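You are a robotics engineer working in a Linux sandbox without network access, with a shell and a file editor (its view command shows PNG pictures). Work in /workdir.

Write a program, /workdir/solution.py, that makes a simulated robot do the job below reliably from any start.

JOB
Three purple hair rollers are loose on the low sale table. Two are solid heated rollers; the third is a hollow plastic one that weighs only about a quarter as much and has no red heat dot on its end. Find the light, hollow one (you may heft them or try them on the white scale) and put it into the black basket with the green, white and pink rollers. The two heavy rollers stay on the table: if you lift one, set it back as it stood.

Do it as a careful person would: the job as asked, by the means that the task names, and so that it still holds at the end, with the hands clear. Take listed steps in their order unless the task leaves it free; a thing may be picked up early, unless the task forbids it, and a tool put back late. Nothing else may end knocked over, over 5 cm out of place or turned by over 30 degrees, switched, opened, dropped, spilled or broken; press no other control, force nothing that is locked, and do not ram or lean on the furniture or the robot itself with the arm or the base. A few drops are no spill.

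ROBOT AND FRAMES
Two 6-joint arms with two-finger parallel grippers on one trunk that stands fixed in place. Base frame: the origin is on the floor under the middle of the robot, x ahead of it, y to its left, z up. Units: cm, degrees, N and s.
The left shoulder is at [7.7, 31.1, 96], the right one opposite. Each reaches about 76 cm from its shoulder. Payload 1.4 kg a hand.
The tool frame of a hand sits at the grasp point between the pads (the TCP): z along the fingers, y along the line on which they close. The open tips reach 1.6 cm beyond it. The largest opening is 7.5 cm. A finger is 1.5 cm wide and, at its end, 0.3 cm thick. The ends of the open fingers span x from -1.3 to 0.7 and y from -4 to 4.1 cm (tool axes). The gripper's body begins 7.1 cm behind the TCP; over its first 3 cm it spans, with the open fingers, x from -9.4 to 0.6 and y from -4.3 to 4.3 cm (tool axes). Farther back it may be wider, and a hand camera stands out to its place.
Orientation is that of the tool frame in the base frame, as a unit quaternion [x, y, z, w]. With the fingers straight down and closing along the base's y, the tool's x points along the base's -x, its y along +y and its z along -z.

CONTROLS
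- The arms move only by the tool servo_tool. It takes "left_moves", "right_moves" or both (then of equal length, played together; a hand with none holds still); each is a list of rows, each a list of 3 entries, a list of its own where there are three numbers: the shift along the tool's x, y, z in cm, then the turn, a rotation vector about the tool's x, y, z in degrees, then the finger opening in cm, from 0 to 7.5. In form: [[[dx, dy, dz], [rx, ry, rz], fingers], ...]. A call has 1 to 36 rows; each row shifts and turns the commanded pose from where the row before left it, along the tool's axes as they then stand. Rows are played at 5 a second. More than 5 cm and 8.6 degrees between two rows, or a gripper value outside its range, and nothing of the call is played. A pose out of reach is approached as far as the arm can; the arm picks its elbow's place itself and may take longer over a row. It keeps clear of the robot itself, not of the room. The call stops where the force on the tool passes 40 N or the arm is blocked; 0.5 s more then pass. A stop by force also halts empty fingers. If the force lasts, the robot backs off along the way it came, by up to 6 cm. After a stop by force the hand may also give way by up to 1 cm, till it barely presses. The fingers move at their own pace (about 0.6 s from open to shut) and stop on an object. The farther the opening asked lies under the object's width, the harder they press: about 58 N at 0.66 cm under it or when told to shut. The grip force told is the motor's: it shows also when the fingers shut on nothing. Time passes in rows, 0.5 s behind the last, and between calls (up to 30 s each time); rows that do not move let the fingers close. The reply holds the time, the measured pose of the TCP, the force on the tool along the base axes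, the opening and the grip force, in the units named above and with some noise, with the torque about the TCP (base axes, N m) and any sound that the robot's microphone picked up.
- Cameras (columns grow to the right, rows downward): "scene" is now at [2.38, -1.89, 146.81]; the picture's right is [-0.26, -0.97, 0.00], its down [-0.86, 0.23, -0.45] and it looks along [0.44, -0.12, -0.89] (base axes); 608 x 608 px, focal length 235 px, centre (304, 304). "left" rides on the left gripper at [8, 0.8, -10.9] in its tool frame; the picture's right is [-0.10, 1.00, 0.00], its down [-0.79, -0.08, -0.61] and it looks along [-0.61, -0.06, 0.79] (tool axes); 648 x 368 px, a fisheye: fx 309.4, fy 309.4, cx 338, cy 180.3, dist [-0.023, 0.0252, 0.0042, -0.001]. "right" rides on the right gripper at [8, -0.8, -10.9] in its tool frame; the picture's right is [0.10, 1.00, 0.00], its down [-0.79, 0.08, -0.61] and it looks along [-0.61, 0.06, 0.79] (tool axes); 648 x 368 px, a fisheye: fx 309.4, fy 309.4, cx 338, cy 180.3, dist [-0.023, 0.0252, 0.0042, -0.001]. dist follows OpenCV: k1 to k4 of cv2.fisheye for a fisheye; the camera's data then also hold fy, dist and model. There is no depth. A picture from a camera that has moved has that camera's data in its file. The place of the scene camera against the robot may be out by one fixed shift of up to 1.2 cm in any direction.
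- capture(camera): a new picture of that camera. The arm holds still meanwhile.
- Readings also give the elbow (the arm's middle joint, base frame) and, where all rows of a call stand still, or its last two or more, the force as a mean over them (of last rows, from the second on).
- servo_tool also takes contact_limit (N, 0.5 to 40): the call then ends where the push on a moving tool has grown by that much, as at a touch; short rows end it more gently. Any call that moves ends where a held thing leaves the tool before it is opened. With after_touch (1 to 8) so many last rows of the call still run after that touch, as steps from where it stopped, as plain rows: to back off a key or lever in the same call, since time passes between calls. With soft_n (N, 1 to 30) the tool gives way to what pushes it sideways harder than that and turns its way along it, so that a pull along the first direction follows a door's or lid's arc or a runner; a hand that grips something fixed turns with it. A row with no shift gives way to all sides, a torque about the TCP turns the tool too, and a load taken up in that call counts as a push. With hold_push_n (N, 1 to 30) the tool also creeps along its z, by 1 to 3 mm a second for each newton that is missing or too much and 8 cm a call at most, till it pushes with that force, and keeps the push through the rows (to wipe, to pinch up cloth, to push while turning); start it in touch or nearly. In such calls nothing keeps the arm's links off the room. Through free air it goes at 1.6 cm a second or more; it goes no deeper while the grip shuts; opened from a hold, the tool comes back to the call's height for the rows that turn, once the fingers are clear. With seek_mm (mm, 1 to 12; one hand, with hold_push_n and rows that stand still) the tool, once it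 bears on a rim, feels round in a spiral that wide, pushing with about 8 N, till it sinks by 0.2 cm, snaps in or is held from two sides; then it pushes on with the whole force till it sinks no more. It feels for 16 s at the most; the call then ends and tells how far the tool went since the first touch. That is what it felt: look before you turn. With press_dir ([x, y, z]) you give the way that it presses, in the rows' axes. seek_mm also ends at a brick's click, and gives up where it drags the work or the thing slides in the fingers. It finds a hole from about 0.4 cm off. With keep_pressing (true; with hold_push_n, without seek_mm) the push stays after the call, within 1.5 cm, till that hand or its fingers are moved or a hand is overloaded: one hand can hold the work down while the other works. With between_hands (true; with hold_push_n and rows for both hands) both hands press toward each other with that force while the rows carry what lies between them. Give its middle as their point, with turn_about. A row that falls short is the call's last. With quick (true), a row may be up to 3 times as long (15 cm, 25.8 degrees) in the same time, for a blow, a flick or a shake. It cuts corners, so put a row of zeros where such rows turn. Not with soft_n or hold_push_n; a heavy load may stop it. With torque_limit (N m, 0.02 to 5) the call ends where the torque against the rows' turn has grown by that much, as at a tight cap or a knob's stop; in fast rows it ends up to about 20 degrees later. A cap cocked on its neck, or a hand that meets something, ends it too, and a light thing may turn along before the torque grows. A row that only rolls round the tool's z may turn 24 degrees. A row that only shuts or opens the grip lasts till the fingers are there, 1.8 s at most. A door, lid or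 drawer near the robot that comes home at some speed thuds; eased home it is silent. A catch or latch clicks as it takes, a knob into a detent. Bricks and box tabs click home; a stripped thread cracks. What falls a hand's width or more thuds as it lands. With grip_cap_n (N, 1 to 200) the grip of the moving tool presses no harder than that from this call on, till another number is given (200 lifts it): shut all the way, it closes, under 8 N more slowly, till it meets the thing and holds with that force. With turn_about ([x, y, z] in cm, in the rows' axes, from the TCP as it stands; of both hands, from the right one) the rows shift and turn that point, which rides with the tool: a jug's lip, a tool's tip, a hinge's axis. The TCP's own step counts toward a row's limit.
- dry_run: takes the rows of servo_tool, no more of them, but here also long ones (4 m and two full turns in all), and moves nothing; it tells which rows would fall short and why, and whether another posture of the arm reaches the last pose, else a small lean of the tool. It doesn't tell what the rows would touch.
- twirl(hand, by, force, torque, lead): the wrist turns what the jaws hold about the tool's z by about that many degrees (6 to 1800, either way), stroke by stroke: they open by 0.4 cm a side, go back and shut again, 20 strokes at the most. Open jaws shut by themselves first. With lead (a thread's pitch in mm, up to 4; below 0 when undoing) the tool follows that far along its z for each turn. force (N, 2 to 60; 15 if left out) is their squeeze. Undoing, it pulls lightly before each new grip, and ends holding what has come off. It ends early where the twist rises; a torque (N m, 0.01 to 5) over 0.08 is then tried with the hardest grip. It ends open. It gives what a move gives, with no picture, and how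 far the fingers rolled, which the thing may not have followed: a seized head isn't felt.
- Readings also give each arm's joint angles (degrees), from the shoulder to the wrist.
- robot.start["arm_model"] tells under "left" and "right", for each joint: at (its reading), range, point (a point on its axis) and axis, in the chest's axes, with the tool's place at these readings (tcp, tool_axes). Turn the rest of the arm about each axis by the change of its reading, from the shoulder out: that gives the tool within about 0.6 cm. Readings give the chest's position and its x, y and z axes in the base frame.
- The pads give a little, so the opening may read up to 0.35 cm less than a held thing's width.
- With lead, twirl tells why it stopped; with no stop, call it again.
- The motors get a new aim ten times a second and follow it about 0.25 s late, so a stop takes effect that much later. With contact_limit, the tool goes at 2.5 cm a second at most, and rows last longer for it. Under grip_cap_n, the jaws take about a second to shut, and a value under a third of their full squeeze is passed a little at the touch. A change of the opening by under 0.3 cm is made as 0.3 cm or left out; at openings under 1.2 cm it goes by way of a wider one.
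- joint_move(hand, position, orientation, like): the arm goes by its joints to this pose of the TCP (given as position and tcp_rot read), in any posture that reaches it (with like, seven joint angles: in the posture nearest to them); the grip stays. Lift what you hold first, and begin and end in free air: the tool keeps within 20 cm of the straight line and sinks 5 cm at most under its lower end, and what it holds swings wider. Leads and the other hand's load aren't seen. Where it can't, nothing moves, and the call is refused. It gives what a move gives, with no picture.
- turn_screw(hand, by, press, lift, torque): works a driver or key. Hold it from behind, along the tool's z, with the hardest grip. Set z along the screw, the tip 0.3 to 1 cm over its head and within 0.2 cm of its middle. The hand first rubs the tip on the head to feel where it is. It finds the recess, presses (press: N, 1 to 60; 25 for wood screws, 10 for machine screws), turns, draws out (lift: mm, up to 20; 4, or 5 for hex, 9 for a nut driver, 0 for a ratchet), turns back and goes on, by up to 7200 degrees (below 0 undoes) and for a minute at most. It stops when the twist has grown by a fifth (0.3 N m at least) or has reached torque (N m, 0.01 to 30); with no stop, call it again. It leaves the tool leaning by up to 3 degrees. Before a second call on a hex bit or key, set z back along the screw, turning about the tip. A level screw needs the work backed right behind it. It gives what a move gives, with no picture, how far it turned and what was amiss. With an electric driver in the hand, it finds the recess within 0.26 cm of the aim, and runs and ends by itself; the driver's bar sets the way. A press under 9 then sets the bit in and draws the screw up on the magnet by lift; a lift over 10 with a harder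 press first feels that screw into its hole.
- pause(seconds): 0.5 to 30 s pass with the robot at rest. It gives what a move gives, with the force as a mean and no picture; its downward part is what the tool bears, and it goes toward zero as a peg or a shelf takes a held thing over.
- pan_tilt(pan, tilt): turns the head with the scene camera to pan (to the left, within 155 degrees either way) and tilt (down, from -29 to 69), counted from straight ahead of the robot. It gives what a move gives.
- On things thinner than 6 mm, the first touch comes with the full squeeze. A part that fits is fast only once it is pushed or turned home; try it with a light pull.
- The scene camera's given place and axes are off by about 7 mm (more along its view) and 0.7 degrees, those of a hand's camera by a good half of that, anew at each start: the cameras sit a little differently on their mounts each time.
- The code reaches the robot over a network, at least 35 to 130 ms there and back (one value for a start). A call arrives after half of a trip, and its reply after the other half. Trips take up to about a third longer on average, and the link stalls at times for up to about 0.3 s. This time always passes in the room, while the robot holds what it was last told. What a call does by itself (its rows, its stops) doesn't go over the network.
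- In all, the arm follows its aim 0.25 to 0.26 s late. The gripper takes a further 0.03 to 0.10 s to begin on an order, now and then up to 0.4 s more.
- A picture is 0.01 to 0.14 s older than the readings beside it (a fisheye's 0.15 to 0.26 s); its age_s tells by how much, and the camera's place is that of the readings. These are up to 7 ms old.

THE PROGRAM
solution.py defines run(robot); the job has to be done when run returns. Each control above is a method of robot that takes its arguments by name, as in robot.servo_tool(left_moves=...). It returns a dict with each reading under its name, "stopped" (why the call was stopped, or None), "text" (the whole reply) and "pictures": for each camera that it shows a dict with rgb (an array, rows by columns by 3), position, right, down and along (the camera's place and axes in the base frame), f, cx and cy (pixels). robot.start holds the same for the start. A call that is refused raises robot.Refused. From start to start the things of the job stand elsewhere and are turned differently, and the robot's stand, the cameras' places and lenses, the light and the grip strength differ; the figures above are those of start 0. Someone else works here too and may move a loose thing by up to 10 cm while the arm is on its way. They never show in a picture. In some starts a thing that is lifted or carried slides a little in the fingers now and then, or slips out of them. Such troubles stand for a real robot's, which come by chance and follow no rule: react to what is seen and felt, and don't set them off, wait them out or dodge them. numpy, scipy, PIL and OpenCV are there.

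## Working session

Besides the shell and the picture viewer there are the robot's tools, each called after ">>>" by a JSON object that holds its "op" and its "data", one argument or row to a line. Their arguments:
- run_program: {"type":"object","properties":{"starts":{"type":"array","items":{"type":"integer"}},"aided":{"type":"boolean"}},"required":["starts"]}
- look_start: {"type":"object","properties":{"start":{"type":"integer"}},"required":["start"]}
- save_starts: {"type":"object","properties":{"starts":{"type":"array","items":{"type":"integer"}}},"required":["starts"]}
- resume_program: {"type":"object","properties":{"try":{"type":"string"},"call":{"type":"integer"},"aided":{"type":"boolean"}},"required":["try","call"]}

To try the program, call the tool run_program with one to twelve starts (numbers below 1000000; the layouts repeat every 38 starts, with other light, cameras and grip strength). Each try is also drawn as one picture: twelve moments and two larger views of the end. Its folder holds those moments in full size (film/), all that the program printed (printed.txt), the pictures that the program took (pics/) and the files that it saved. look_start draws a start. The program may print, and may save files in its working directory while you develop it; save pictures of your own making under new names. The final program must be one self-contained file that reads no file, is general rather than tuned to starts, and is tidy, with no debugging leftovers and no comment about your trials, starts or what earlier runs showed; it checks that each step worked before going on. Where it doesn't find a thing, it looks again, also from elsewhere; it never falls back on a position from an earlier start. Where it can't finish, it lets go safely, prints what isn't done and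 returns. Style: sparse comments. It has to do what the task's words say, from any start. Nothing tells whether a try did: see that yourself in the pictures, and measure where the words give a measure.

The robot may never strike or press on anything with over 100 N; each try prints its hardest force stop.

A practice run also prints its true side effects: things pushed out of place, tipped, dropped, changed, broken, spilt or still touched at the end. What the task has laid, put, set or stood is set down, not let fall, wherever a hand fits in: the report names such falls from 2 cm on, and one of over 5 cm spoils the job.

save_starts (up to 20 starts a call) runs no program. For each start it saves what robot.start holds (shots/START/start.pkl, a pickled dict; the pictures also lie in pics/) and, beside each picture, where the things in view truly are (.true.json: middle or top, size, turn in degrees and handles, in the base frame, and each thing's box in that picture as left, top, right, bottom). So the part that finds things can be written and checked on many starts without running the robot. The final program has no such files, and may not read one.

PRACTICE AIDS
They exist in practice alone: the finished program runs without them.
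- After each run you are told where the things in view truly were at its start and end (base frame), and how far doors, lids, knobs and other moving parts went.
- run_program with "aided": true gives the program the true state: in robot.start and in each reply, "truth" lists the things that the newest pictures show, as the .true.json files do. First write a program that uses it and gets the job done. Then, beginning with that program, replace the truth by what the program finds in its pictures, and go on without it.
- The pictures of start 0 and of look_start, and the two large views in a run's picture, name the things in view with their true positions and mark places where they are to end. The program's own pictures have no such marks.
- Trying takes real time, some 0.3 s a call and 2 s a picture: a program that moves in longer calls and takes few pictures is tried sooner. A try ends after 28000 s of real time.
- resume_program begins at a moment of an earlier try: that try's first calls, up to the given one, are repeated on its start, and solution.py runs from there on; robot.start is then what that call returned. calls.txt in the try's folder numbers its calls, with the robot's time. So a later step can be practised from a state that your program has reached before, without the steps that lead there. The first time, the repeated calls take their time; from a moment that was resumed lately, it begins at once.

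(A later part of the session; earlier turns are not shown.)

```bash
cd /workdir; ls; ls dev; wc -l dev/main.py dev/wrap.py; cat dev/mk.sh; sed -n 1,420p dev/main.py
```

```text
dev
mont.py
pics
runs
shots
solution.py
start0
summ.py
cmdlag.py
data.py
exp_tips.py
kin.py
lg.sh
main.py
main_v1.py
main_v2.py
main_v3.py
mk.sh
moves.py
replay.py
rows.py
rows2.py
rows3.py
sheet.py
st.py
t1.py
t10.py
t11.py
t12.py
t13.py
t14.py
t15.py
t16.py
t17.py
t18.py
t19.py
t2.py
t20.py
t21.py
t22.py
t3.py
t4.py
t5.py
t6.py
t7.py
t8.py
t9.py
wrap.py
 1283 dev/main.py
  150 dev/wrap.py
 1433 total
#!/bin/bash
cat /workdir/dev/main.py /workdir/dev/wrap.py > /workdir/solution.py
"""Put the hollow purple hair roller, the one without a red dot, into the black basket.

The cameras track the rollers, the basket and the hands' pose errors together. Grips and
paths are chosen for clearance; when no single grip serves both the pick and the basket,
the roller is stood on a free part of the table and taken again from there.
Units: cm, degrees, N.
"""
import copy
from collections import Counter, namedtuple

import cv2
import numpy as np
from scipy.ndimage import gaussian_filter1d, map_coordinates
from scipy.spatial.transform import Rotation

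Shape = namedtuple("Shape", "flange barrel half")
Thing = namedtuple("Thing", "name colour shape centre axis")
Pick = namedtuple("Pick", "cost hand grip heading opening firm")

UP = np.array([0.0, 0.0, 1.0])
SIDE = {"left": 1, "right": -1}
TABLE = 70.0
HOLLOW = Shape(2.1, 1.9, 3.2)
HEATED = Shape(1.9, 1.5, 3.0)
ROLLERS = {"hollow": HOLLOW, "heated1": HEATED, "heated2": HEATED}

BASKET_HALF = np.array([13.65, 10.15])
BASKET_TAPER = 0.215
BASKET_WALL = 0.8
BASKET_FLOOR = TABLE + 0.3
RIM = TABLE + 10.0
STOCK = [(colour, along, across)
         for colour, along in (("green", -7.95), ("white", -2.65), ("pink", 7.95))
         for across in (-3.5, 3.5)]
FREE_ROW = 2.65

UPPER_ARM, FOREARM, FOREARM_BEND, WRIST_LINK = 26.4, 25.22, np.radians(13.78), 7.4
WRIST_TO_TCP = np.array([4.45, 0.0, 16.6])
JOINT_PLAY = np.radians([0.2, 0.8, 0.3, 0.3, 0.3, 0.3])
OPEN = 7.5
SLACK = 1.6
GRIP_FORCE, PINCH_FORCE = 20.0, 3.5
FINGERTIP = np.array([0.0, 0.0, 1.6])
LEAST_GAP = -0.2
UNREACHABLE = 50.0
DOT_CONTRAST = 0.015


class Retry(Exception):
    """A step went wrong in a way that a new look and a new plan may mend."""


class GiveUp(Exception):
    """The job cannot be finished."""


# Geometry

def dot(a, b):
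    return (a * b).sum(-1)


def unit(v):
    return v / np.maximum(np.linalg.norm(v, axis=-1, keepdims=True), 1e-9)


def vector(*parts):
    return np.stack(np.broadcast_arrays(*parts), -1).astype(float)


def level(angle):
    return vector(np.cos(np.radians(angle)), np.sin(np.radians(angle)), 0)


def bearing(v):
    return np.degrees(np.arctan2(v[..., 1], v[..., 0]))


def turn(rotvec):
    rotvec = np.array(rotvec, float)
    matrices = Rotation.from_rotvec(rotvec.reshape(-1, 3), degrees=True).as_matrix()
    return matrices.reshape(rotvec.shape + (3,))


def turn_between(a, b):
    return Rotation.from_matrix(a.swapaxes(-1, -2) @ b).as_rotvec(degrees=True)


def apply(matrix, v):
    return (matrix @ v[..., None])[..., 0]


def corrected(p, rot, error):
    return p + apply(rot, error[..., :3]), rot @ turn(error[..., 3:])


def tool_axes(heading, tilt):
    """Fingers leaning from straight down toward `heading`, closing level."""
    heading, tilt = np.broadcast_arrays(heading, np.radians(tilt))
    z = level(heading) * np.sin(tilt)[..., None] - UP * np.cos(tilt)[..., None]
    y = level(heading + 90)
    return np.stack([np.cross(y, z), y, z], -1)


def raised(p, rot, lift, slant=0.0):
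    """A pose higher up and `slant` times as far back, leaning more to stay in reach."""
    back = rot[..., 2] * [1, 1, 0]
    return p + lift * (UP - slant * back), rot @ turn([0, -0.55 * lift * (1 - slant), 0])


def corner_distance(a, b):
    return np.hypot(np.maximum(a, 0), np.maximum(b, 0)) + np.minimum(np.maximum(a, b), 0)


def disc(radius):
    return cv2.getStructuringElement(cv2.MORPH_ELLIPSE, (2 * radius + 1, 2 * radius + 1))


def minimise(cost, low, high, rows, tries):
    """Independent random searches, one per row; `cost` takes rows x tries x parameters."""
    rng = np.random.default_rng(0)
    low, high = np.array(low, float), np.array(high, float)
    index = np.arange(rows)
    x = rng.uniform(low, high, (rows, tries, low.shape[-1]))
    for spread in (0.25, 0.12, 0.06, 0.03, 0.015, 0):
        costs = cost(x)
        best = x[index, costs.argmin(1)]
        x = np.clip(best[:, None] + spread * (high - low) * rng.normal(size=x.shape), low, high)
        x[:, 0] = best
    return best, costs.min(1)


# The arms

def arm_base(hand):
    return np.array([6.0, 30.0 * SIDE[hand], 96.0])


def joints_for(hand, p, rot):
    """Joint angles (radians; swing, three pitches, yaw, roll) and the reach left over."""
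    wrist = p - rot @ WRIST_TO_TCP - arm_base(hand)
    out, across = level(bearing(wrist)), level(bearing(wrist) + 90)
    x, z = rot[..., 0], rot[..., 2]
    pitch = np.arctan2(dot(z, out), z[..., 2]) % (2 * np.pi)
    ahead = dot(wrist, out) - 2 - WRIST_LINK * np.sin(pitch)
    above = wrist[..., 2] - WRIST_LINK * np.cos(pitch)
    span = np.hypot(ahead, above)
    bend = np.arccos(np.clip((span ** 2 - UPPER_ARM ** 2 - FOREARM ** 2)
                             / (2 * UPPER_ARM * FOREARM), -1, 1))
    shoulder = np.arctan2(ahead, above) - np.arctan2(FOREARM * np.sin(bend),
                                                     UPPER_ARM + FOREARM * np.cos(bend))
    elbow = bend + FOREARM_BEND
    x0 = out * np.cos(pitch)[..., None] - UP * np.sin(pitch)[..., None]
    joints = vector(np.radians(bearing(wrist)), shoulder, elbow, pitch - shoulder - elbow,
                    np.arcsin(np.clip(dot(z, across), -1, 1)),
                    np.arctan2(dot(x, np.cross(z, x0)), dot(x, x0)))
    return joints, UPPER_ARM + FOREARM - span


def links_for(hand, joints):
    """Shoulder, elbow and wrist points, and the tool's pose."""
    swing, shoulder, elbow, pitch, yaw, roll = np.moveaxis(joints[..., None], -2, 0)
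    out, across = level(np.degrees(swing[..., 0])), level(np.degrees(swing[..., 0]) + 90)

    def link(angle):
        return out * np.sin(angle) + UP * np.cos(angle)

    last = shoulder + elbow + pitch
    points = np.cumsum([arm_base(hand) + 2 * out, UPPER_ARM * link(shoulder),
                        FOREARM * link(shoulder + elbow - FOREARM_BEND),
                        WRIST_LINK * link(last)], 0)
    z = link(last) * np.cos(yaw) + across * np.sin(yaw)
    x0 = link(last + np.pi / 2)
    x = x0 * np.cos(roll) + np.cross(z, x0) * np.sin(roll)
    rot = np.stack([x, np.cross(z, x), z], -1)
    return points, points[-1] + rot @ WRIST_TO_TCP, rot


def arm_parts(hand, joints):
    """The arm's links as convex groups of balls (x, y, z, radius)."""
    shoulder, elbow, wrist, yaw = links_for(hand, joints)[0]
    across = level(np.degrees(joints[0]) + 90)
    knee = wrist - 18 * turn(np.degrees(FOREARM_BEND) * across) @ unit(wrist - elbow)
    motor = yaw + 6 * np.cross(unit(yaw - wrist), across)
    sides = [-2.8 * across, 2.8 * across]
    return [np.c_[[shoulder, elbow], [5, 4.5]],
            np.c_[np.vstack([elbow + sides, knee + sides]), [4, 4, 5, 5]],
            np.c_[[knee, wrist], [4.2, 3.8]],
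            np.c_[[wrist, yaw, motor], [4.5, 4.5, 4.5]]]


def reach_margin(hand, p, rot):
    """Room to the nearest limit of the arm, in cm or in tens of degrees."""
    joints, slack = joints_for(hand, p, rot)
    low, high = np.array([[-110, -30, 2, -88, -88, -118], [110, 118, 175, 88, 88, 118]])
    joints = np.degrees(joints)
    return np.minimum(slack, np.minimum(joints - low, high - joints).min(-1) / 10)


def finger_points(opening, sign):
    points = []
    for z, back, thick in ((1.5, -0.6, 0.3), (0.4, -1.4, 0.6), (-0.8, -2.4, 1.0), (-2, -3.6, 1.5),
                           (-3.3, -5.3, 2.2), (-4.8, -9.3, 3.3), (-6.4, -9.3, 3.3)):
        for x in np.linspace(back, 0.7, int((0.7 - back) / 2.2) + 2):
            layers = (0, 1) if z > -3 else (0, 0.5, 1) if x > 0 else (1,)
            points += [(x, sign * (opening / 2 + k * thick), z, 0) for k in layers]
    return np.array(points)


def hand_parts(hand, opening):
    """The hand as convex groups of balls (x, y, z, radius) in the tool frame."""
    y = 0.8 * SIDE[hand]
    return [finger_points(opening, 1), finger_points(opening, -1),
            np.array([(x, y, -7.6, 1) for x in (-8.4, -4.4, -0.4) for y in (-3.6, -1.2, 1.2, 3.6)]),
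            np.array([(-4.45, 0, z, 3) for z in (-10.5, -14, -18)]),
            np.array([(x, y, -12.1, 0.5) for x in np.arange(-1, 7.5, 1.2)] + [(8.7, y, -11.9, 1.5)])]


def held_pose(grip):
    """Centre and axis, in the tool frame, of a roller held as (x, y, z, tilt, skew)."""
    tilt, skew = np.radians(grip[..., 3]), np.radians(grip[..., 4])
    return grip[..., :3], vector(-np.sin(tilt) * np.cos(skew), np.sin(skew), -np.cos(tilt) * np.cos(skew))


def by_ends(grip):
    return abs(grip[..., 4]) > 45


def held_width(grip):
    return 2 * np.where(by_ends(grip), HOLLOW.half, HOLLOW.flange)


def release_opening(grip):
    return float(min(held_width(grip).max() + SLACK, OPEN))


def resting_tilt(grip):
    """The tool's tilt at which the held roller stands or lies flat."""
    return grip[..., 3] - 90 * (grip[..., 3] > 80)


def grip_choices(lying):
    """Families of grips on a roller at rest: the grips, their costs, and whether they are firm.

    A pinch with the very tips reaches farthest, but only serves to fetch the roller nearer.
    """
    def family(tilts, below, ahead=0, origin=0, turned=0, skew=0):
        tilts, below, ahead = np.broadcast_arrays(tilts, below, ahead)
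        centres = origin + apply(tool_axes(0, tilts).swapaxes(-1, -2), vector(ahead, 0, -below))
        return np.c_[centres, vector(tilts + turned, skew)]

    def combinations(*values):
        return (a.ravel() for a in np.meshgrid(*values))

    if lying:
        tilts = np.arange(0, 57, 4.0)
        return [(family(tilts, 0.6, turned=90 - skew, skew=skew), 0.002 * tilts, True) for skew in (0, 90)]
    tilts, below = combinations(np.arange(-4, 73, 3.0), [1.5, 2.1, 2.7])
    firm = family(tilts, below), 0.4 * (below - 1.5) ** 2 + 0.002 * abs(tilts), True
    tilts, below, ahead = combinations(np.arange(35, 73, 3.0), [1.2, 2.1], [-0.4, 0.2, 0.8])
    pinches = family(tilts, below, ahead, FINGERTIP), 0.4 + 0.2 * below + 0.6 * np.exp(ahead), False
    return [firm, pinches]


def roller_points(grip):
    centre, axis = held_pose(grip)
    a = unit(np.cross([1, 0, 0] if by_ends(grip) else [0, 1, 0], axis))
    angle = np.radians(np.arange(0, 360, 30))[:, None]
    ring = HOLLOW.flange * (np.cos(angle) * a + np.sin(angle) * np.cross(axis, a))
    points = np.vstack([centre + k * HOLLOW.half * axis + ring for k in (-1, -0.35, 0.35, 1)])
    return np.c_[points, np.zeros(len(points))]


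# Pictures

def sample(image, uv, order=0):
    return map_coordinates(image, [uv[..., 1], uv[..., 0]], order=order, output=np.float32)


def picture_axes(picture):
    axes = np.array([picture["right"], picture["down"], picture["along"]], float).T
    return Rotation.from_matrix(axes).as_matrix()


class View:
    """One picture, its colour classes, and the frame on which its camera is mounted."""

    def __init__(self, camera, picture, mount):
        self.camera, self.picture, self.mount = camera, picture, mount
        rot = picture_axes(picture) @ mount[1].T
        self.frame = picture["position"] - rot @ mount[0], rot
        rgb = picture["rgb"].astype(np.float32) / 255
        top = rgb.max(2)
        grey = rgb[(top > 0.35) & (top < 0.98) & (np.ptp(rgb, axis=2) < 0.25 * top)]
        if len(grey) > 1000:
            rgb /= np.median(grey / grey.mean(1, keepdims=True), 0)
        self.rgb = cv2.GaussianBlur(rgb, (0, 0), 0.6)
        hue, sat, val = cv2.split(cv2.cvtColor(self.rgb, cv2.COLOR_RGB2HSV))
        masks = {"purple": (hue > 240) & (hue < np.where(val < 0.6, 312, 296)) & (sat > 0.22) & (val > 0.08),
                 "green": (hue > 125) & (hue < 170) & (sat > 0.25) & (val > 0.55),
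                 "pink": (hue > 296) & (hue < 345) & (sat > 0.15) & (val > 0.65),
                 "white": (sat < 0.12) & (val > 0.68),
                 "bright": val > 0.33}
        self.masks = {name: mask.astype(np.float32) for name, mask in masks.items()}
        self.light = self.rgb.mean(2)
        self.purple = (self.rgb[..., 0] + self.rgb[..., 2]) / 2 - self.rgb[..., 1]
        self.clear = np.zeros(hue.shape, np.float32)
        self.clear[3:-3, 3:-3] = 1

    def eye(self, error):
        p, rot = corrected(*self.frame, error)
        return p + rot @ self.mount[0], rot @ self.mount[1]

    def project(self, points, eye):
        """Pixels of points (..., n, 3) for an eye, or for one eye per leading index."""
        c = (points - eye[0][..., None, :]) @ eye[1]
        pic = self.picture
        if "dist" in pic:
            r = np.hypot(c[..., 0], c[..., 1]) + 1e-9
            angle = np.arctan2(r, c[..., 2])
            scale = angle * np.polyval([*pic["dist"][::-1], 1], np.minimum(angle, 1.4) ** 2) / r
        else:
            scale = 1 / np.maximum(c[..., 2], 1.0)
        return (c[..., :2] * scale[..., None] * [pic["f"], pic.get("fy", pic["f"])]
                + [pic["cx"] - 0.5, pic["cy"] - 0.5])

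    def without(self, groups, eye):
        """This view less what these convex groups of balls cover."""
        covered = np.zeros(self.clear.shape, np.uint8)
        spokes = unit(np.indices((3, 3, 3)).reshape(3, -1).T - 1.0)
        for balls in groups:
            points = (balls[:, None, :3] + balls[:, None, 3:] * spokes).reshape(-1, 3)
            uv = np.clip(self.project(points, eye), -5000, 5000).astype(np.int32)
            cv2.fillConvexPoly(covered, cv2.convexHull(uv), 1)
        view = copy.copy(self)
        view.clear = self.clear * (cv2.dilate(covered, disc(1)) == 0)
        return view


def probes(thing, eye):
    """Points that should, and points that should not, show a thing's colour."""
    radius, barrel, half = thing.shape
    centre, axis = thing.centre[..., None, :], thing.axis[..., None, :]
    if thing.colour != "purple":
        ring = level(np.arange(0, 360, 60))
        top = centre + half * axis
        return top + np.vstack([[0, 0, 0], 0.7 * radius * ring]), top + (radius + 0.6) * ring
    to_eye = eye[0][..., None, :] - centre
    axis = axis * np.sign(dot(to_eye, axis))[..., None]
    side = unit(np.cross(axis, to_eye))
    near = np.cross(side, axis)
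    inner = [(s * half, 0.75 * t * barrel, 0) for s in (-0.9, -0.3, 0.3, 0.9) for t in (-1, 0, 1)]
    inner += [(s * (half - 0.25), 0.35 * t * radius, -0.7 * s * radius)
              for s in (-1, 1) for t in (-1, 1)]
    outer = [(s * half, t * (radius + 0.5), 0) for s in (-0.8, 0, 0.8) for t in (-1, 1)]
    outer += [(s * (half + 0.4), 0.3 * t * radius, -s * (radius + 0.4))
              for s in (-1, 1) for t in (-1, 1)]
    return [centre + k[:, :1] * axis + k[:, 1:2] * side + k[:, 2:] * near
            for k in (np.array(inner), np.array(outer))]


def overlap(view, thing, eye):
    """About 1 where the picture shows the thing, -1 where it shows bare table."""
    inner, outer = (view.project(points, eye) for points in probes(thing, eye))
    mask = view.masks[thing.colour]
    hit = sample(mask, inner, 1)
    miss = (1 - hit) * (sample(view.masks["bright"], inner) if thing.colour == "purple" else 0.5)
    spill = sample(mask, outer, 1) * sample(view.clear, outer)
    return ((hit - miss) * sample(view.clear, inner)).mean(-1) - 0.7 * spill.mean(-1)


def outline(thing, eye):
    """Points and tangents of a purple roller's silhouette, or of another's top edge."""
    radius, barrel, half = thing.shape
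    centre, axis = thing.centre, thing.axis
    height = (eye - centre) @ axis
    near = unit(eye - centre - height * axis)
    side = np.cross(axis, near)
    distance = max((eye - centre) @ near, 1e-3)
    angle = np.radians(np.arange(7.5, 360, 15))[:, None]
    ring = np.cos(angle) * near + np.sin(angle) * side
    if thing.colour != "purple":
        return centre + half * axis + radius * ring, np.cross(axis, ring)
    points, tangents = [], []
    facing = np.cos(angle[:, 0]) - radius / distance
    for end in (1, -1):
        arc = ring[facing < -0.2 if end * height > half else facing > 0.2]
        points.append(centre + end * half * axis + radius * arc)
        tangents.append(np.cross(axis, arc))
    if distance > radius:
        cos = barrel / distance
        for sign in (1, -1):
            line = (centre + barrel * (cos * near + sign * np.sqrt(1 - cos ** 2) * side)
                    + np.linspace(-1, 1, 9)[:, None] * (half - 0.8) * axis)
            for end in (half - 0.2, 0.2 - half):
                rays = line - eye
                crossing = eye + rays * ((end - height) / (rays @ axis + 1e-9))[:, None]
                line = line[np.linalg.norm(crossing - centre - end * axis, axis=1) > radius]
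            points.append(line)
            tangents.append(np.tile(axis, (len(line), 1)))
    return np.vstack(points), np.vstack(tangents)


def find_edges(view, colour, uv, normals, span):
    """Where a colour ends along each outward normal, and whether it clearly does."""
    steps = np.arange(-span - 3, span + 3.1, 0.5)
    lines = uv[:, None] + steps[:, None] * normals[:, None]
    profile = sample(view.purple if colour == "purple" else view.light, lines, 1)
    inside, clear = sample(view.masks[colour], lines), sample(view.clear, lines)
    drop = -2 * gaussian_filter1d(profile, 1.5, axis=1, order=1)
    k = np.arange(6, len(steps) - 6)
    strength = drop[:, k] * inside[:, k - 5] * (1 - inside[:, k + 5]) * clear[:, k - 5] * clear[:, k + 5]
    i, j = np.arange(len(uv)), k[strength.argmax(1)]
    before, peak, after = drop[i, j - 1], drop[i, j], drop[i, j + 1]
    shift = np.clip(0.5 * (before - after) / np.minimum(before - 2 * peak + after, -1e-9), -1, 1)
    return (uv + (steps[j] + 0.5 * shift)[:, None] * normals,
            strength.max(1) > (0.015 if colour == "purple" else 0.03))


# What is where
```

```bash
cd /workdir; sed -n 420,860p dev/main.py
```

```text
# What is where

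class World:
    """A joint estimate of the cameras' pose errors, the basket, the rollers and the grip."""

    SIZES = {"scene": 6, "left": 6, "right": 6, "basket": 3, "grip": 5, **dict.fromkeys(ROLLERS, 3)}

    def __init__(self):
        ends = np.cumsum(list(self.SIZES.values()))
        self.at = {name: slice(end - size, end) for (name, size), end in zip(self.SIZES.items(), ends)}
        self.x = np.zeros(ends[-1])
        self.cov = np.eye(ends[-1])
        self.reset("scene", 0, [0.8] * 3 + [0.6] * 3)
        for hand in SIDE:
            self.reset(hand, 0, [0.5] * 3 + [3] * 3)
        self.known = set()
        self.lying = set()
        self.alarms = {name: Counter() for name in self.SIZES}
        self.holder = None
        self.frames = {}
        self.table = None
        self.rng = np.random.default_rng(0)

    def __getitem__(self, name):
        return self.x[self.at[name]].copy()

    def reset(self, name, value, spread):
        block = self.at[name]
        self.x[block] = value
        self.cov[block] = self.cov[:, block] = 0
        self.loosen(name, spread)

    def loosen(self, name, spread):
        self.cov[self.at[name], self.at[name]] += np.diag(np.square(spread))

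    def variants(self, name, values):
        x = np.tile(self.x, (len(values), 1))
        x[:, self.at[name]] = values
        return x

    def eye(self, view):
        return view.eye(self[view.camera])

    def in_basket_frame(self, along, across, basket=None):
        basket = self["basket"] if basket is None else basket
        along, across = np.asarray(along)[..., None], np.asarray(across)[..., None]
        return basket * [1, 1, 0] + along * level(basket[..., 2]) + across * level(basket[..., 2] + 90)

    def outside_basket(self, points):
        """Level distance to the basket's outer wall, negative within."""
        basket = self["basket"]
        offset = points - basket * [1, 1, 0]
        inset = BASKET_TAPER * np.clip(RIM - points[..., 2], 0, RIM - TABLE)
        return corner_distance(abs(offset @ level(basket[2])) - BASKET_HALF[0] + inset,
                               abs(offset @ level(basket[2] + 90)) - BASKET_HALF[1] + inset)

    def ground(self, points):
        return np.where(self.outside_basket(points * [1, 1, 0]) < 0, BASKET_FLOOR, TABLE)

    def parts(self, name, x=None, lying=None):
        """The rollers that one block of the state stands for."""
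        x = self.x if x is None else x
        value = x[..., self.at[name]]
        up = UP + 0 * value[..., :1]
        if name == "basket":
            return [Thing(name, colour, HOLLOW, self.in_basket_frame(along, across, value)
                          + (BASKET_FLOOR + HOLLOW.half) * UP, up) for colour, along, across in STOCK]
        if name == "grip":
            p, rot = corrected(*self.frames[self.holder], x[..., self.at[self.holder]])
            centre, axis = held_pose(value)
            return [Thing(name, "purple", HOLLOW, p + apply(rot, centre), apply(rot, axis))]
        shape = ROLLERS[name]
        lying = name in self.lying if lying is None else lying
        height = self.ground(value) + (shape.flange if lying else shape.half)
        return [Thing(name, "purple", shape, vector(value[..., 0], value[..., 1], height),
                      level(value[..., 2]) if lying else up)]

    def roller(self):
        return self.parts("hollow")[0]

    def distance(self, points, without=(), table=True, solid=False):
        """From points to the nearest obstacle; the basket counts as its walls, or as solid."""
        outside = self.outside_basket(points)
        wall = np.where(solid, outside, abs(outside + BASKET_WALL / 2) - BASKET_WALL / 2)
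        nearest = corner_distance(wall, points[..., 2] - RIM)
        if table:
            nearest = np.minimum(nearest, points[..., 2] - TABLE)
        for name in self.known.difference(without):
            for thing in self.parts(name):
                offset = points - thing.centre
                along = offset @ thing.axis
                radial = np.sqrt(np.maximum(np.einsum("...i,...i", offset, offset) - along ** 2, 0))
                nearest = np.minimum(nearest, corner_distance(radial - thing.shape.flange,
                                                              abs(along) - thing.shape.half))
        return nearest

    def in_sight(self, view, thing, points, eye):
        steps = np.arange(0.7, 22, 0.5)
        rays = points[:, None] + steps[:, None] * unit(eye[0] - points)[:, None]
        before_eye = steps < np.linalg.norm(eye[0] - points, axis=1)[:, None]
        blocked = self.distance(rays, (thing.name,), table=False) < np.minimum(0.1 * steps, 0.6)
        seen = ~(blocked & before_eye).any(1) & (sample(view.clear, view.project(points, eye)) > 0)
        if thing.colour != "purple":
            seen &= unit(eye[0] - points)[:, 2] > 0.25
        return seen

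    def absent(self, view, name):
        """Whether the picture shows mostly something else where a thing should be."""
        eye = self.eye(view)
        shares = []
        for thing in self.parts(name):
            points = probes(thing, eye)[0]
            seen, uv = self.in_sight(view, thing, points, eye), view.project(points, eye)
            other = sample(view.masks[thing.colour], uv) == 0
            if thing.colour == "purple":
                other &= sample(view.masks["bright"], uv) > 0
            shares.append([seen.mean(), (seen & other).mean()])
        seen, other = np.mean(shares, 0)
        return other > max(0.35, 0.55 * seen)

    def misfits(self, view, name):
        """Whether a thing's outline is in sight and yet runs off the picture's edges."""
        span = 2 if view.camera == "scene" else 3
        seen, found = np.hstack([self.trace(view, thing, span)[3:] for thing in self.parts(name)])
        return seen.sum() >= 20 and found.sum() < 0.25 * seen.sum()

    def hiding(self, view, names):
        """The view less these purple rollers."""
        eye = self.eye(view)
        groups = [outline(self.parts(name)[0], eye[0])[0] for name in names]
        return view.without([np.c_[g, np.full(len(g), 0.3 * (name == "grip"))]
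                             for name, g in zip(names, groups)], eye)

    def unladen(self, view):
        return self.hiding(view, ["grip"]) if self.holder else view

    def search(self, views, name, values, steps, lying=None):
        """The best of the values for one block, polished within the given steps."""
        for scale in (0.6, 0.3, 0):
            things = self.parts(name, self.variants(name, values), lying)
            scores = sum(overlap(view, thing, self.eye(view)) for view in views for thing in things)
            best = values[scores.argmax()]
            values = best + scale * np.array(steps) * self.rng.normal(size=(200, len(best)))
            values[0] = best
        return best, scores.max() / len(things)

    def found(self, name, value, spread):
        if np.linalg.norm((value - self[name])[:2]) > 1.5:
            self.alarms[name].clear()
        self.reset(name, value, spread)
        self.known.add(name)

    @staticmethod
    def grid(centre, radius, step, angles=(0,)):
        line = np.arange(-radius, radius + 0.01, step)
        cells = np.stack(np.meshgrid(line, line, angles), -1).reshape(-1, 3)
        return cells[np.hypot(cells[:, 0], cells[:, 1]) <= radius] + centre * [1, 1, 0]

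    def find_basket(self, view):
        eye = self.eye(view)
        cells = self.grid(np.array([45.0, 0, 0]), 95, 1.2)
        tops = Thing("basket", "green", HOLLOW, cells + (BASKET_FLOOR + HOLLOW.half) * UP, UP + 0 * cells)
        greens = cells[overlap(view, tops, eye) > 0.4]
        if not len(greens):
            return False
        yaws = np.arange(0, 360, 6)
        values = np.vstack([(greens[:, None] - along * level(yaws) - across * level(yaws + 90)
                             + yaws[:, None] * UP).reshape(-1, 3) for _, along, across in STOCK[:2]])
        best, score = self.search([view], "basket", values, [1, 1, 5])
        if score < 0.5:
            return False
        self.found("basket", best, [2, 2, 8])
        return True

    def find_roller(self, views, name, centre, radius, better_than=0.45, may_lie=False):
        views = [self.hiding(view, [other for other in self.known - {name, "basket"}
                                    if overlap(view, self.parts(other)[0], self.eye(view)) > 0.15])
                 for view in views]
        results = []
        for lying in {False, may_lie}:
            values = self.grid(centre, radius, 1.0, np.arange(0, 180, 20) if lying else (0,))
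            free = self.distance(values * [1, 1, 0] + (TABLE + 2) * UP, (name,), table=False) > 1
            best, score = self.search(views, name, values[free], [1, 1, 15 * lying], lying)
            results.append((score - 0.15 * lying, lying, best))
        score, lying, best = max(results, key=lambda result: result[0])
        if score < better_than:
            return False
        self.found(name, best, [2, 2, 20])
        self.lying = self.lying - {name} | ({name} if lying else set())
        return True

    def dot_contrast(self, view, name):
        """How much redder the middle of a roller's top is than the rest; None if unseen."""
        eye = self.eye(view)
        thing = self.parts(name)[0]
        top = thing.centre + thing.shape.half * UP
        ring = level(np.arange(0, 360, 30))
        points = top + np.vstack([[0, 0, 0], 0.35 * ring, 0.7 * ring, 1.4 * ring])
        if (name in self.lying or unit(eye[0] - top)[2] < 0.3
                or not self.in_sight(view, thing, points[:25], eye).all()):
            return None
        uv = view.project(points, eye)
        red, green, blue = (sample(view.rgb[..., k], uv, 1) for k in range(3))
        if np.mean(blue[25:] > 1.15 * green[25:]) < 0.8:
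            return None
        redness = (red - blue) / (red + blue + 1e-3)
        return np.sort(redness[:25])[-2] - np.median(redness[25:])

    def identify(self, view):
        """Find the three purple rollers and name the one without a dot."""
        self.known -= set(ROLLERS)
        for name in [*ROLLERS, *ROLLERS]:
            if not self.find_roller([view], name, self["basket"], 48, 0.35):
                self.known -= set(ROLLERS)
                return False
        contrasts = [self.dot_contrast(view, name) for name in ROLLERS]
        if None in contrasts or sum(c > DOT_CONTRAST for c in contrasts) != 2:
            self.known -= set(ROLLERS)
            return False
        places = [self[name] for name in ROLLERS]
        for name, k in zip(ROLLERS, np.argsort(contrasts)):
            self.reset(name, places[k], [2, 2, 20])
        for name in ROLLERS:
            self.find_roller([view], name, self[name], 2, 0)
        return True

    def align(self, view):
        """A rough camera error, from where the colours lie in the picture."""
        block, eye = self.at[view.camera], self.eye(view)
        things = [thing for name in sorted(self.known) for thing in self.parts(name)
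                  if self.in_sight(view, thing, probes(thing, eye)[0], eye).mean() > 0.4]
        root = np.linalg.cholesky(self.cov[block, block])
        best = np.zeros(6)
        for scale in (1.3, 0.5, 0.25):
            draws = best + scale * self.rng.normal(size=(500, 6))
            draws[0] = best
            eyes = view.eye(self[view.camera] + draws @ root.T)
            fit = sum(overlap(view, thing, eyes) for thing in things)
            best = draws[(fit - 0.02 * dot(draws, draws)).argmax()]
        return self[view.camera] + root @ best

    def measure_grip(self, view):
        """Fit how the roller sits in the fingers, from the camera of the hand that holds it."""
        steps = np.array([0.5, 0, 0.5, 0, 0])
        values = self["grip"] + 2 * steps * self.rng.normal(size=(800, 5))
        values[0] = self["grip"]
        scores = overlap(view, self.parts("grip", self.variants("grip", values))[0], self.eye(view))
        best = (scores - 0.05 * np.linalg.norm(values - values[0], axis=1)).argmax()
        self.loosen("grip", [0.7, 0.2, 0.7, 2.5, 1])
        if scores[best] > 0.4:
            self.refine(view, ["grip"], grip=values[best])

    def refine(self, view, names, **start):
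        """Fit the outlines of the named things to the picture's edges."""
        block = self.at[view.camera]
        prior, prior_info = self.x.copy(), np.linalg.inv(self.cov)
        for name, value in start.items():
            self.x[self.at[name]] = value
        noise = 1.0 if view.camera == "scene" else 2.0
        for span in (4, 3, 2, 2) if view.camera == "scene" else (12, 8, 5, 3, 3):
            marks = self.edge_marks(view, names, span)
            if not marks:
                self.x = prior
                return
            for _ in range(2):
                nudged = self.x + np.vstack([np.zeros(len(prior)), 0.01 * np.eye(len(prior))])
                eyes = view.eye(nudged[:, block])
                things = {name: self.parts(name, nudged) for name in names}
                misfit = []
                for name, k, axis, offsets, normals, edges in marks:
                    thing = things[name][k]
                    swing = np.cross(axis, thing.axis)[:, None]
                    points = thing.centre[:, None] + offsets + np.cross(swing, offsets)
                    misfit.append(dot(view.project(points, eyes) - edges, normals))
                misfit = np.hstack(misfit)
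                slope = (misfit[1:] - misfit[0]) / 0.01
                weight = 1 / (1 + (3 * misfit[0] / span) ** 2) / noise ** 2
                info = prior_info + (slope * weight) @ slope.T
                self.x -= np.linalg.solve(info, slope @ (weight * misfit[0]) + prior_info @ (self.x - prior))
        self.cov = np.linalg.inv(info)

    def trace(self, view, thing, span):
        """Outline points, their normals and edges in the picture, and which are seen and found."""
        eye = self.eye(view)
        points, tangents = outline(thing, eye[0])
        uv = view.project(points, eye)
        normals = unit(view.project(points + 0.05 * tangents, eye) - uv)[:, ::-1] * [1, -1]
        normals *= np.sign(dot(normals, uv - uv.mean(0)))[:, None]
        edges, found = find_edges(view, thing.colour, uv, normals, span)
        seen = self.in_sight(view, thing, points, eye)
        return points, normals, edges, seen, seen & found

    def edge_marks(self, view, names, span):
        marks = []
        for name in names:
            for k, thing in enumerate(self.parts(name)):
                points, normals, edges, _, good = self.trace(view, thing, span)
                if good.sum() >= 6:
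                    marks.append((name, k, thing.axis, points[good] - thing.centre, normals[good], edges[good]))
        return marks

    def update(self, view, watch=()):
        """Take in a picture, or else forget and return the things that are not where they were.

        A camera that has twice missed a thing which had not moved is no longer believed.
        """
        for name in self.known:
            self.loosen(name, [0.1, 0.1, 0.3])
        before, rest = (self.x.copy(), self.cov.copy()), self.unladen(view)
        self.refine(rest, sorted(self.known), **{view.camera: self.align(rest)})
        lost = [name for name in sorted(self.known) if self.alarms[name][view.camera] < 2
                and (self.absent(rest, name) or name in watch and self.misfits(rest, name))]
        for name in lost:
            self.alarms[name][view.camera] += 1
            self.known.remove(name)
        if lost:
            self.x, self.cov = before
        elif self.holder not in (None, view.camera):
            self.refine(view, ["grip"])
        return lost

    def find_all(self, views):
        """Find everything anew, near where it was if it still seems to be there."""
        rollers = [name for name in ROLLERS if name != "hollow" or not self.holder]
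        for name in self.known:
            self.loosen(name, [0.7, 0.7, 3])
        for view in views:
            self.update(view, ["basket"])
        rests = [self.unladen(view) for view in views]
        if "basket" not in self.known and not self.find_basket(rests[0]):
            return False
        if self.table:
            for name in sorted(rollers, key=self.known.__contains__):
                area = (self[name], 3) if name in self.known else (self["basket"], 50)
                self.find_roller(rests, name, *area, may_lie=True)
        elif not self.identify(rests[0]):
            return False
        for view in views:
            self.update(view)
        if self.known != {"basket", *rollers}:
            return False
        if not self.table:
            self.map_table(rests[0])
        return True

    def map_table(self, view):
        """Spots on the table top, each with its distance from anything that is not."""
        line = np.arange(-55, 55, 0.5)
        cells = np.stack(np.meshgrid(line, line, [0]), -1)[:, :, 0] + self["basket"] * [1, 1, 0]
        uv = view.project(cells + TABLE * UP, self.eye(view))
        red, green, blue = (sample(view.rgb[..., k], uv, 1) + 0.02 for k in range(3))
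        yellow = cv2.GaussianBlur(np.log((red + green) / 2 / blue), (0, 0), 1)
        plain = (sample(view.clear * view.masks["bright"], uv) > 0) & (abs(yellow) < 0.25)

        corners = self.in_basket_frame(*(np.array([[1, 1, -1, -1], [1, -1, 1, -1]]) * (BASKET_HALF[:, None] - 4)))
        feet = np.vstack([corners] + [self[name] for name in ROLLERS])
        between = np.zeros(yellow.shape, np.uint8)
        cv2.fillConvexPoly(between, cv2.convexHull(np.int32(2 * (feet - cells[0, 0])[:, :2])), 1)
        between = cv2.dilate(between, disc(3))
        top = between.copy()
        bare = plain & (between > 0) & (self.outside_basket(cells + RIM * UP) > 1)
        far = plain & (cv2.dilate(between, disc(40)) == 0)
        if bare.any() and far.any():
            wood, floor = np.percentile(yellow[bare], 65), np.median(yellow[far])
            if wood - floor > 0.02:
                like = plain & (yellow > wood - 0.4 * (wood - floor)) & (yellow < wood + 0.05)
                like = cv2.morphologyEx(np.uint8(like), cv2.MORPH_OPEN, disc(4))
                _, labels = cv2.connectedComponents(like | between)
                top = np.uint8(labels == labels[between > 0][0])
                top = cv2.morphologyEx(top, cv2.MORPH_CLOSE, disc(8))
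        inset = cv2.distanceTransform(top, cv2.DIST_L2, 5)[::5, ::5] / 2
        self.table = cells[::5, ::5][inset > 4], inset[inset > 4]


# Planning

def risk(clearance):
    return 2 * np.exp(-np.maximum(clearance, -1) / 0.7) + 5 * np.maximum(-1 - clearance, 0)


class Planner:
    """Rates and chooses true tool poses."""

    def __init__(self, world):
        self.world = world
        self.spots, self.onward = np.zeros((0, 3)), np.zeros(0)

    def commanded(self, hand, p, rot):
        error = self.world[hand]
        rot = rot @ turn(-error[3:])
        return p - rot @ error[:3], rot

    def carried(self, hand, opening):
        held = [roller_points(self.world["grip"])] if self.world.holder == hand else []
        return np.vstack(hand_parts(hand, opening) + held)

    def clearance(self, balls, p, rot, without=()):
        points = p[..., None, :] + balls[:, :3] @ rot.swapaxes(-1, -2)
        gaps = points[..., 2] - RIM - balls[:, 3]
        low = gaps < 3
        beside = np.broadcast_to(self.world.outside_basket(p)[..., None] > 0, low.shape)
        gaps[low] = (self.world.distance(points[low], without, solid=beside[low])
                     - np.broadcast_to(balls[:, 3], low.shape)[low])
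        return gaps.min(-1)

    def station_cost(self, hand, p, rot, opening, slant):
        """Cost of working at tool poses, of the last stretch down to them and of the way up."""
        path = [(p, rot)] + [raised(p, rot, lift, way) for lift in (2, 5) for way in {slant, 0}]
        margin = np.min([reach_margin(hand, *self.commanded(hand, *pose)) for pose in path], 0)
        cost = UNREACHABLE - margin
        ok = margin > 0.25
        balls = np.vstack(hand_parts(hand, opening))
        gap = np.min([self.clearance(balls, q[ok], r[ok], ("hollow",)) for q, r in path], 0)
        swing = np.degrees(abs(joints_for(hand, p[ok], rot[ok])[0][:, 5]))
        cost[ok] = (np.minimum(risk(gap), 15) + 0.6 * UNREACHABLE * (gap < LEAST_GAP)
                    + 0.6 * np.exp(-margin[ok] / 0.5) + 0.1 * (swing / 90) ** 2)
        return cost

    @staticmethod
    def pick_pose(centre, heading, grip):
        rot = tool_axes(heading, resting_tilt(grip))
        return centre - apply(rot, grip[..., :3]), rot

    def picks(self, hand, centres, grips, opening, around=None, span=115):
        """For each row of resting places and grips: the best heading and its cost."""
        centres, grips = centres.reshape(-1, 1, 3), grips.reshape(-1, 1, 5)
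        around = bearing(centres.mean((0, 1)) - arm_base(hand)) if around is None else around

        def cost(x):
            return self.station_cost(hand, *self.pick_pose(centres, x[..., 0], grips), opening, 1.0)

        best, costs = minimise(cost, [around - span], [around + span], max(len(centres), len(grips)), 14)
        return best[:, 0], costs + risk((opening - held_width(grips[:, 0])) / 2 + 0.6)

    def square_heading(self, hand, grip):
        """The heading nearest to straight out that suits a grip on the lying roller."""
        radial = bearing(self.world.roller().centre - arm_base(hand))
        return radial + (self.world["hollow"][2] + grip[4] - radial + 90) % 180 - 90

    def put_pose(self, place, grip):
        """The tool's pose at a place (along and across the basket, heading, drop, lean)."""
```

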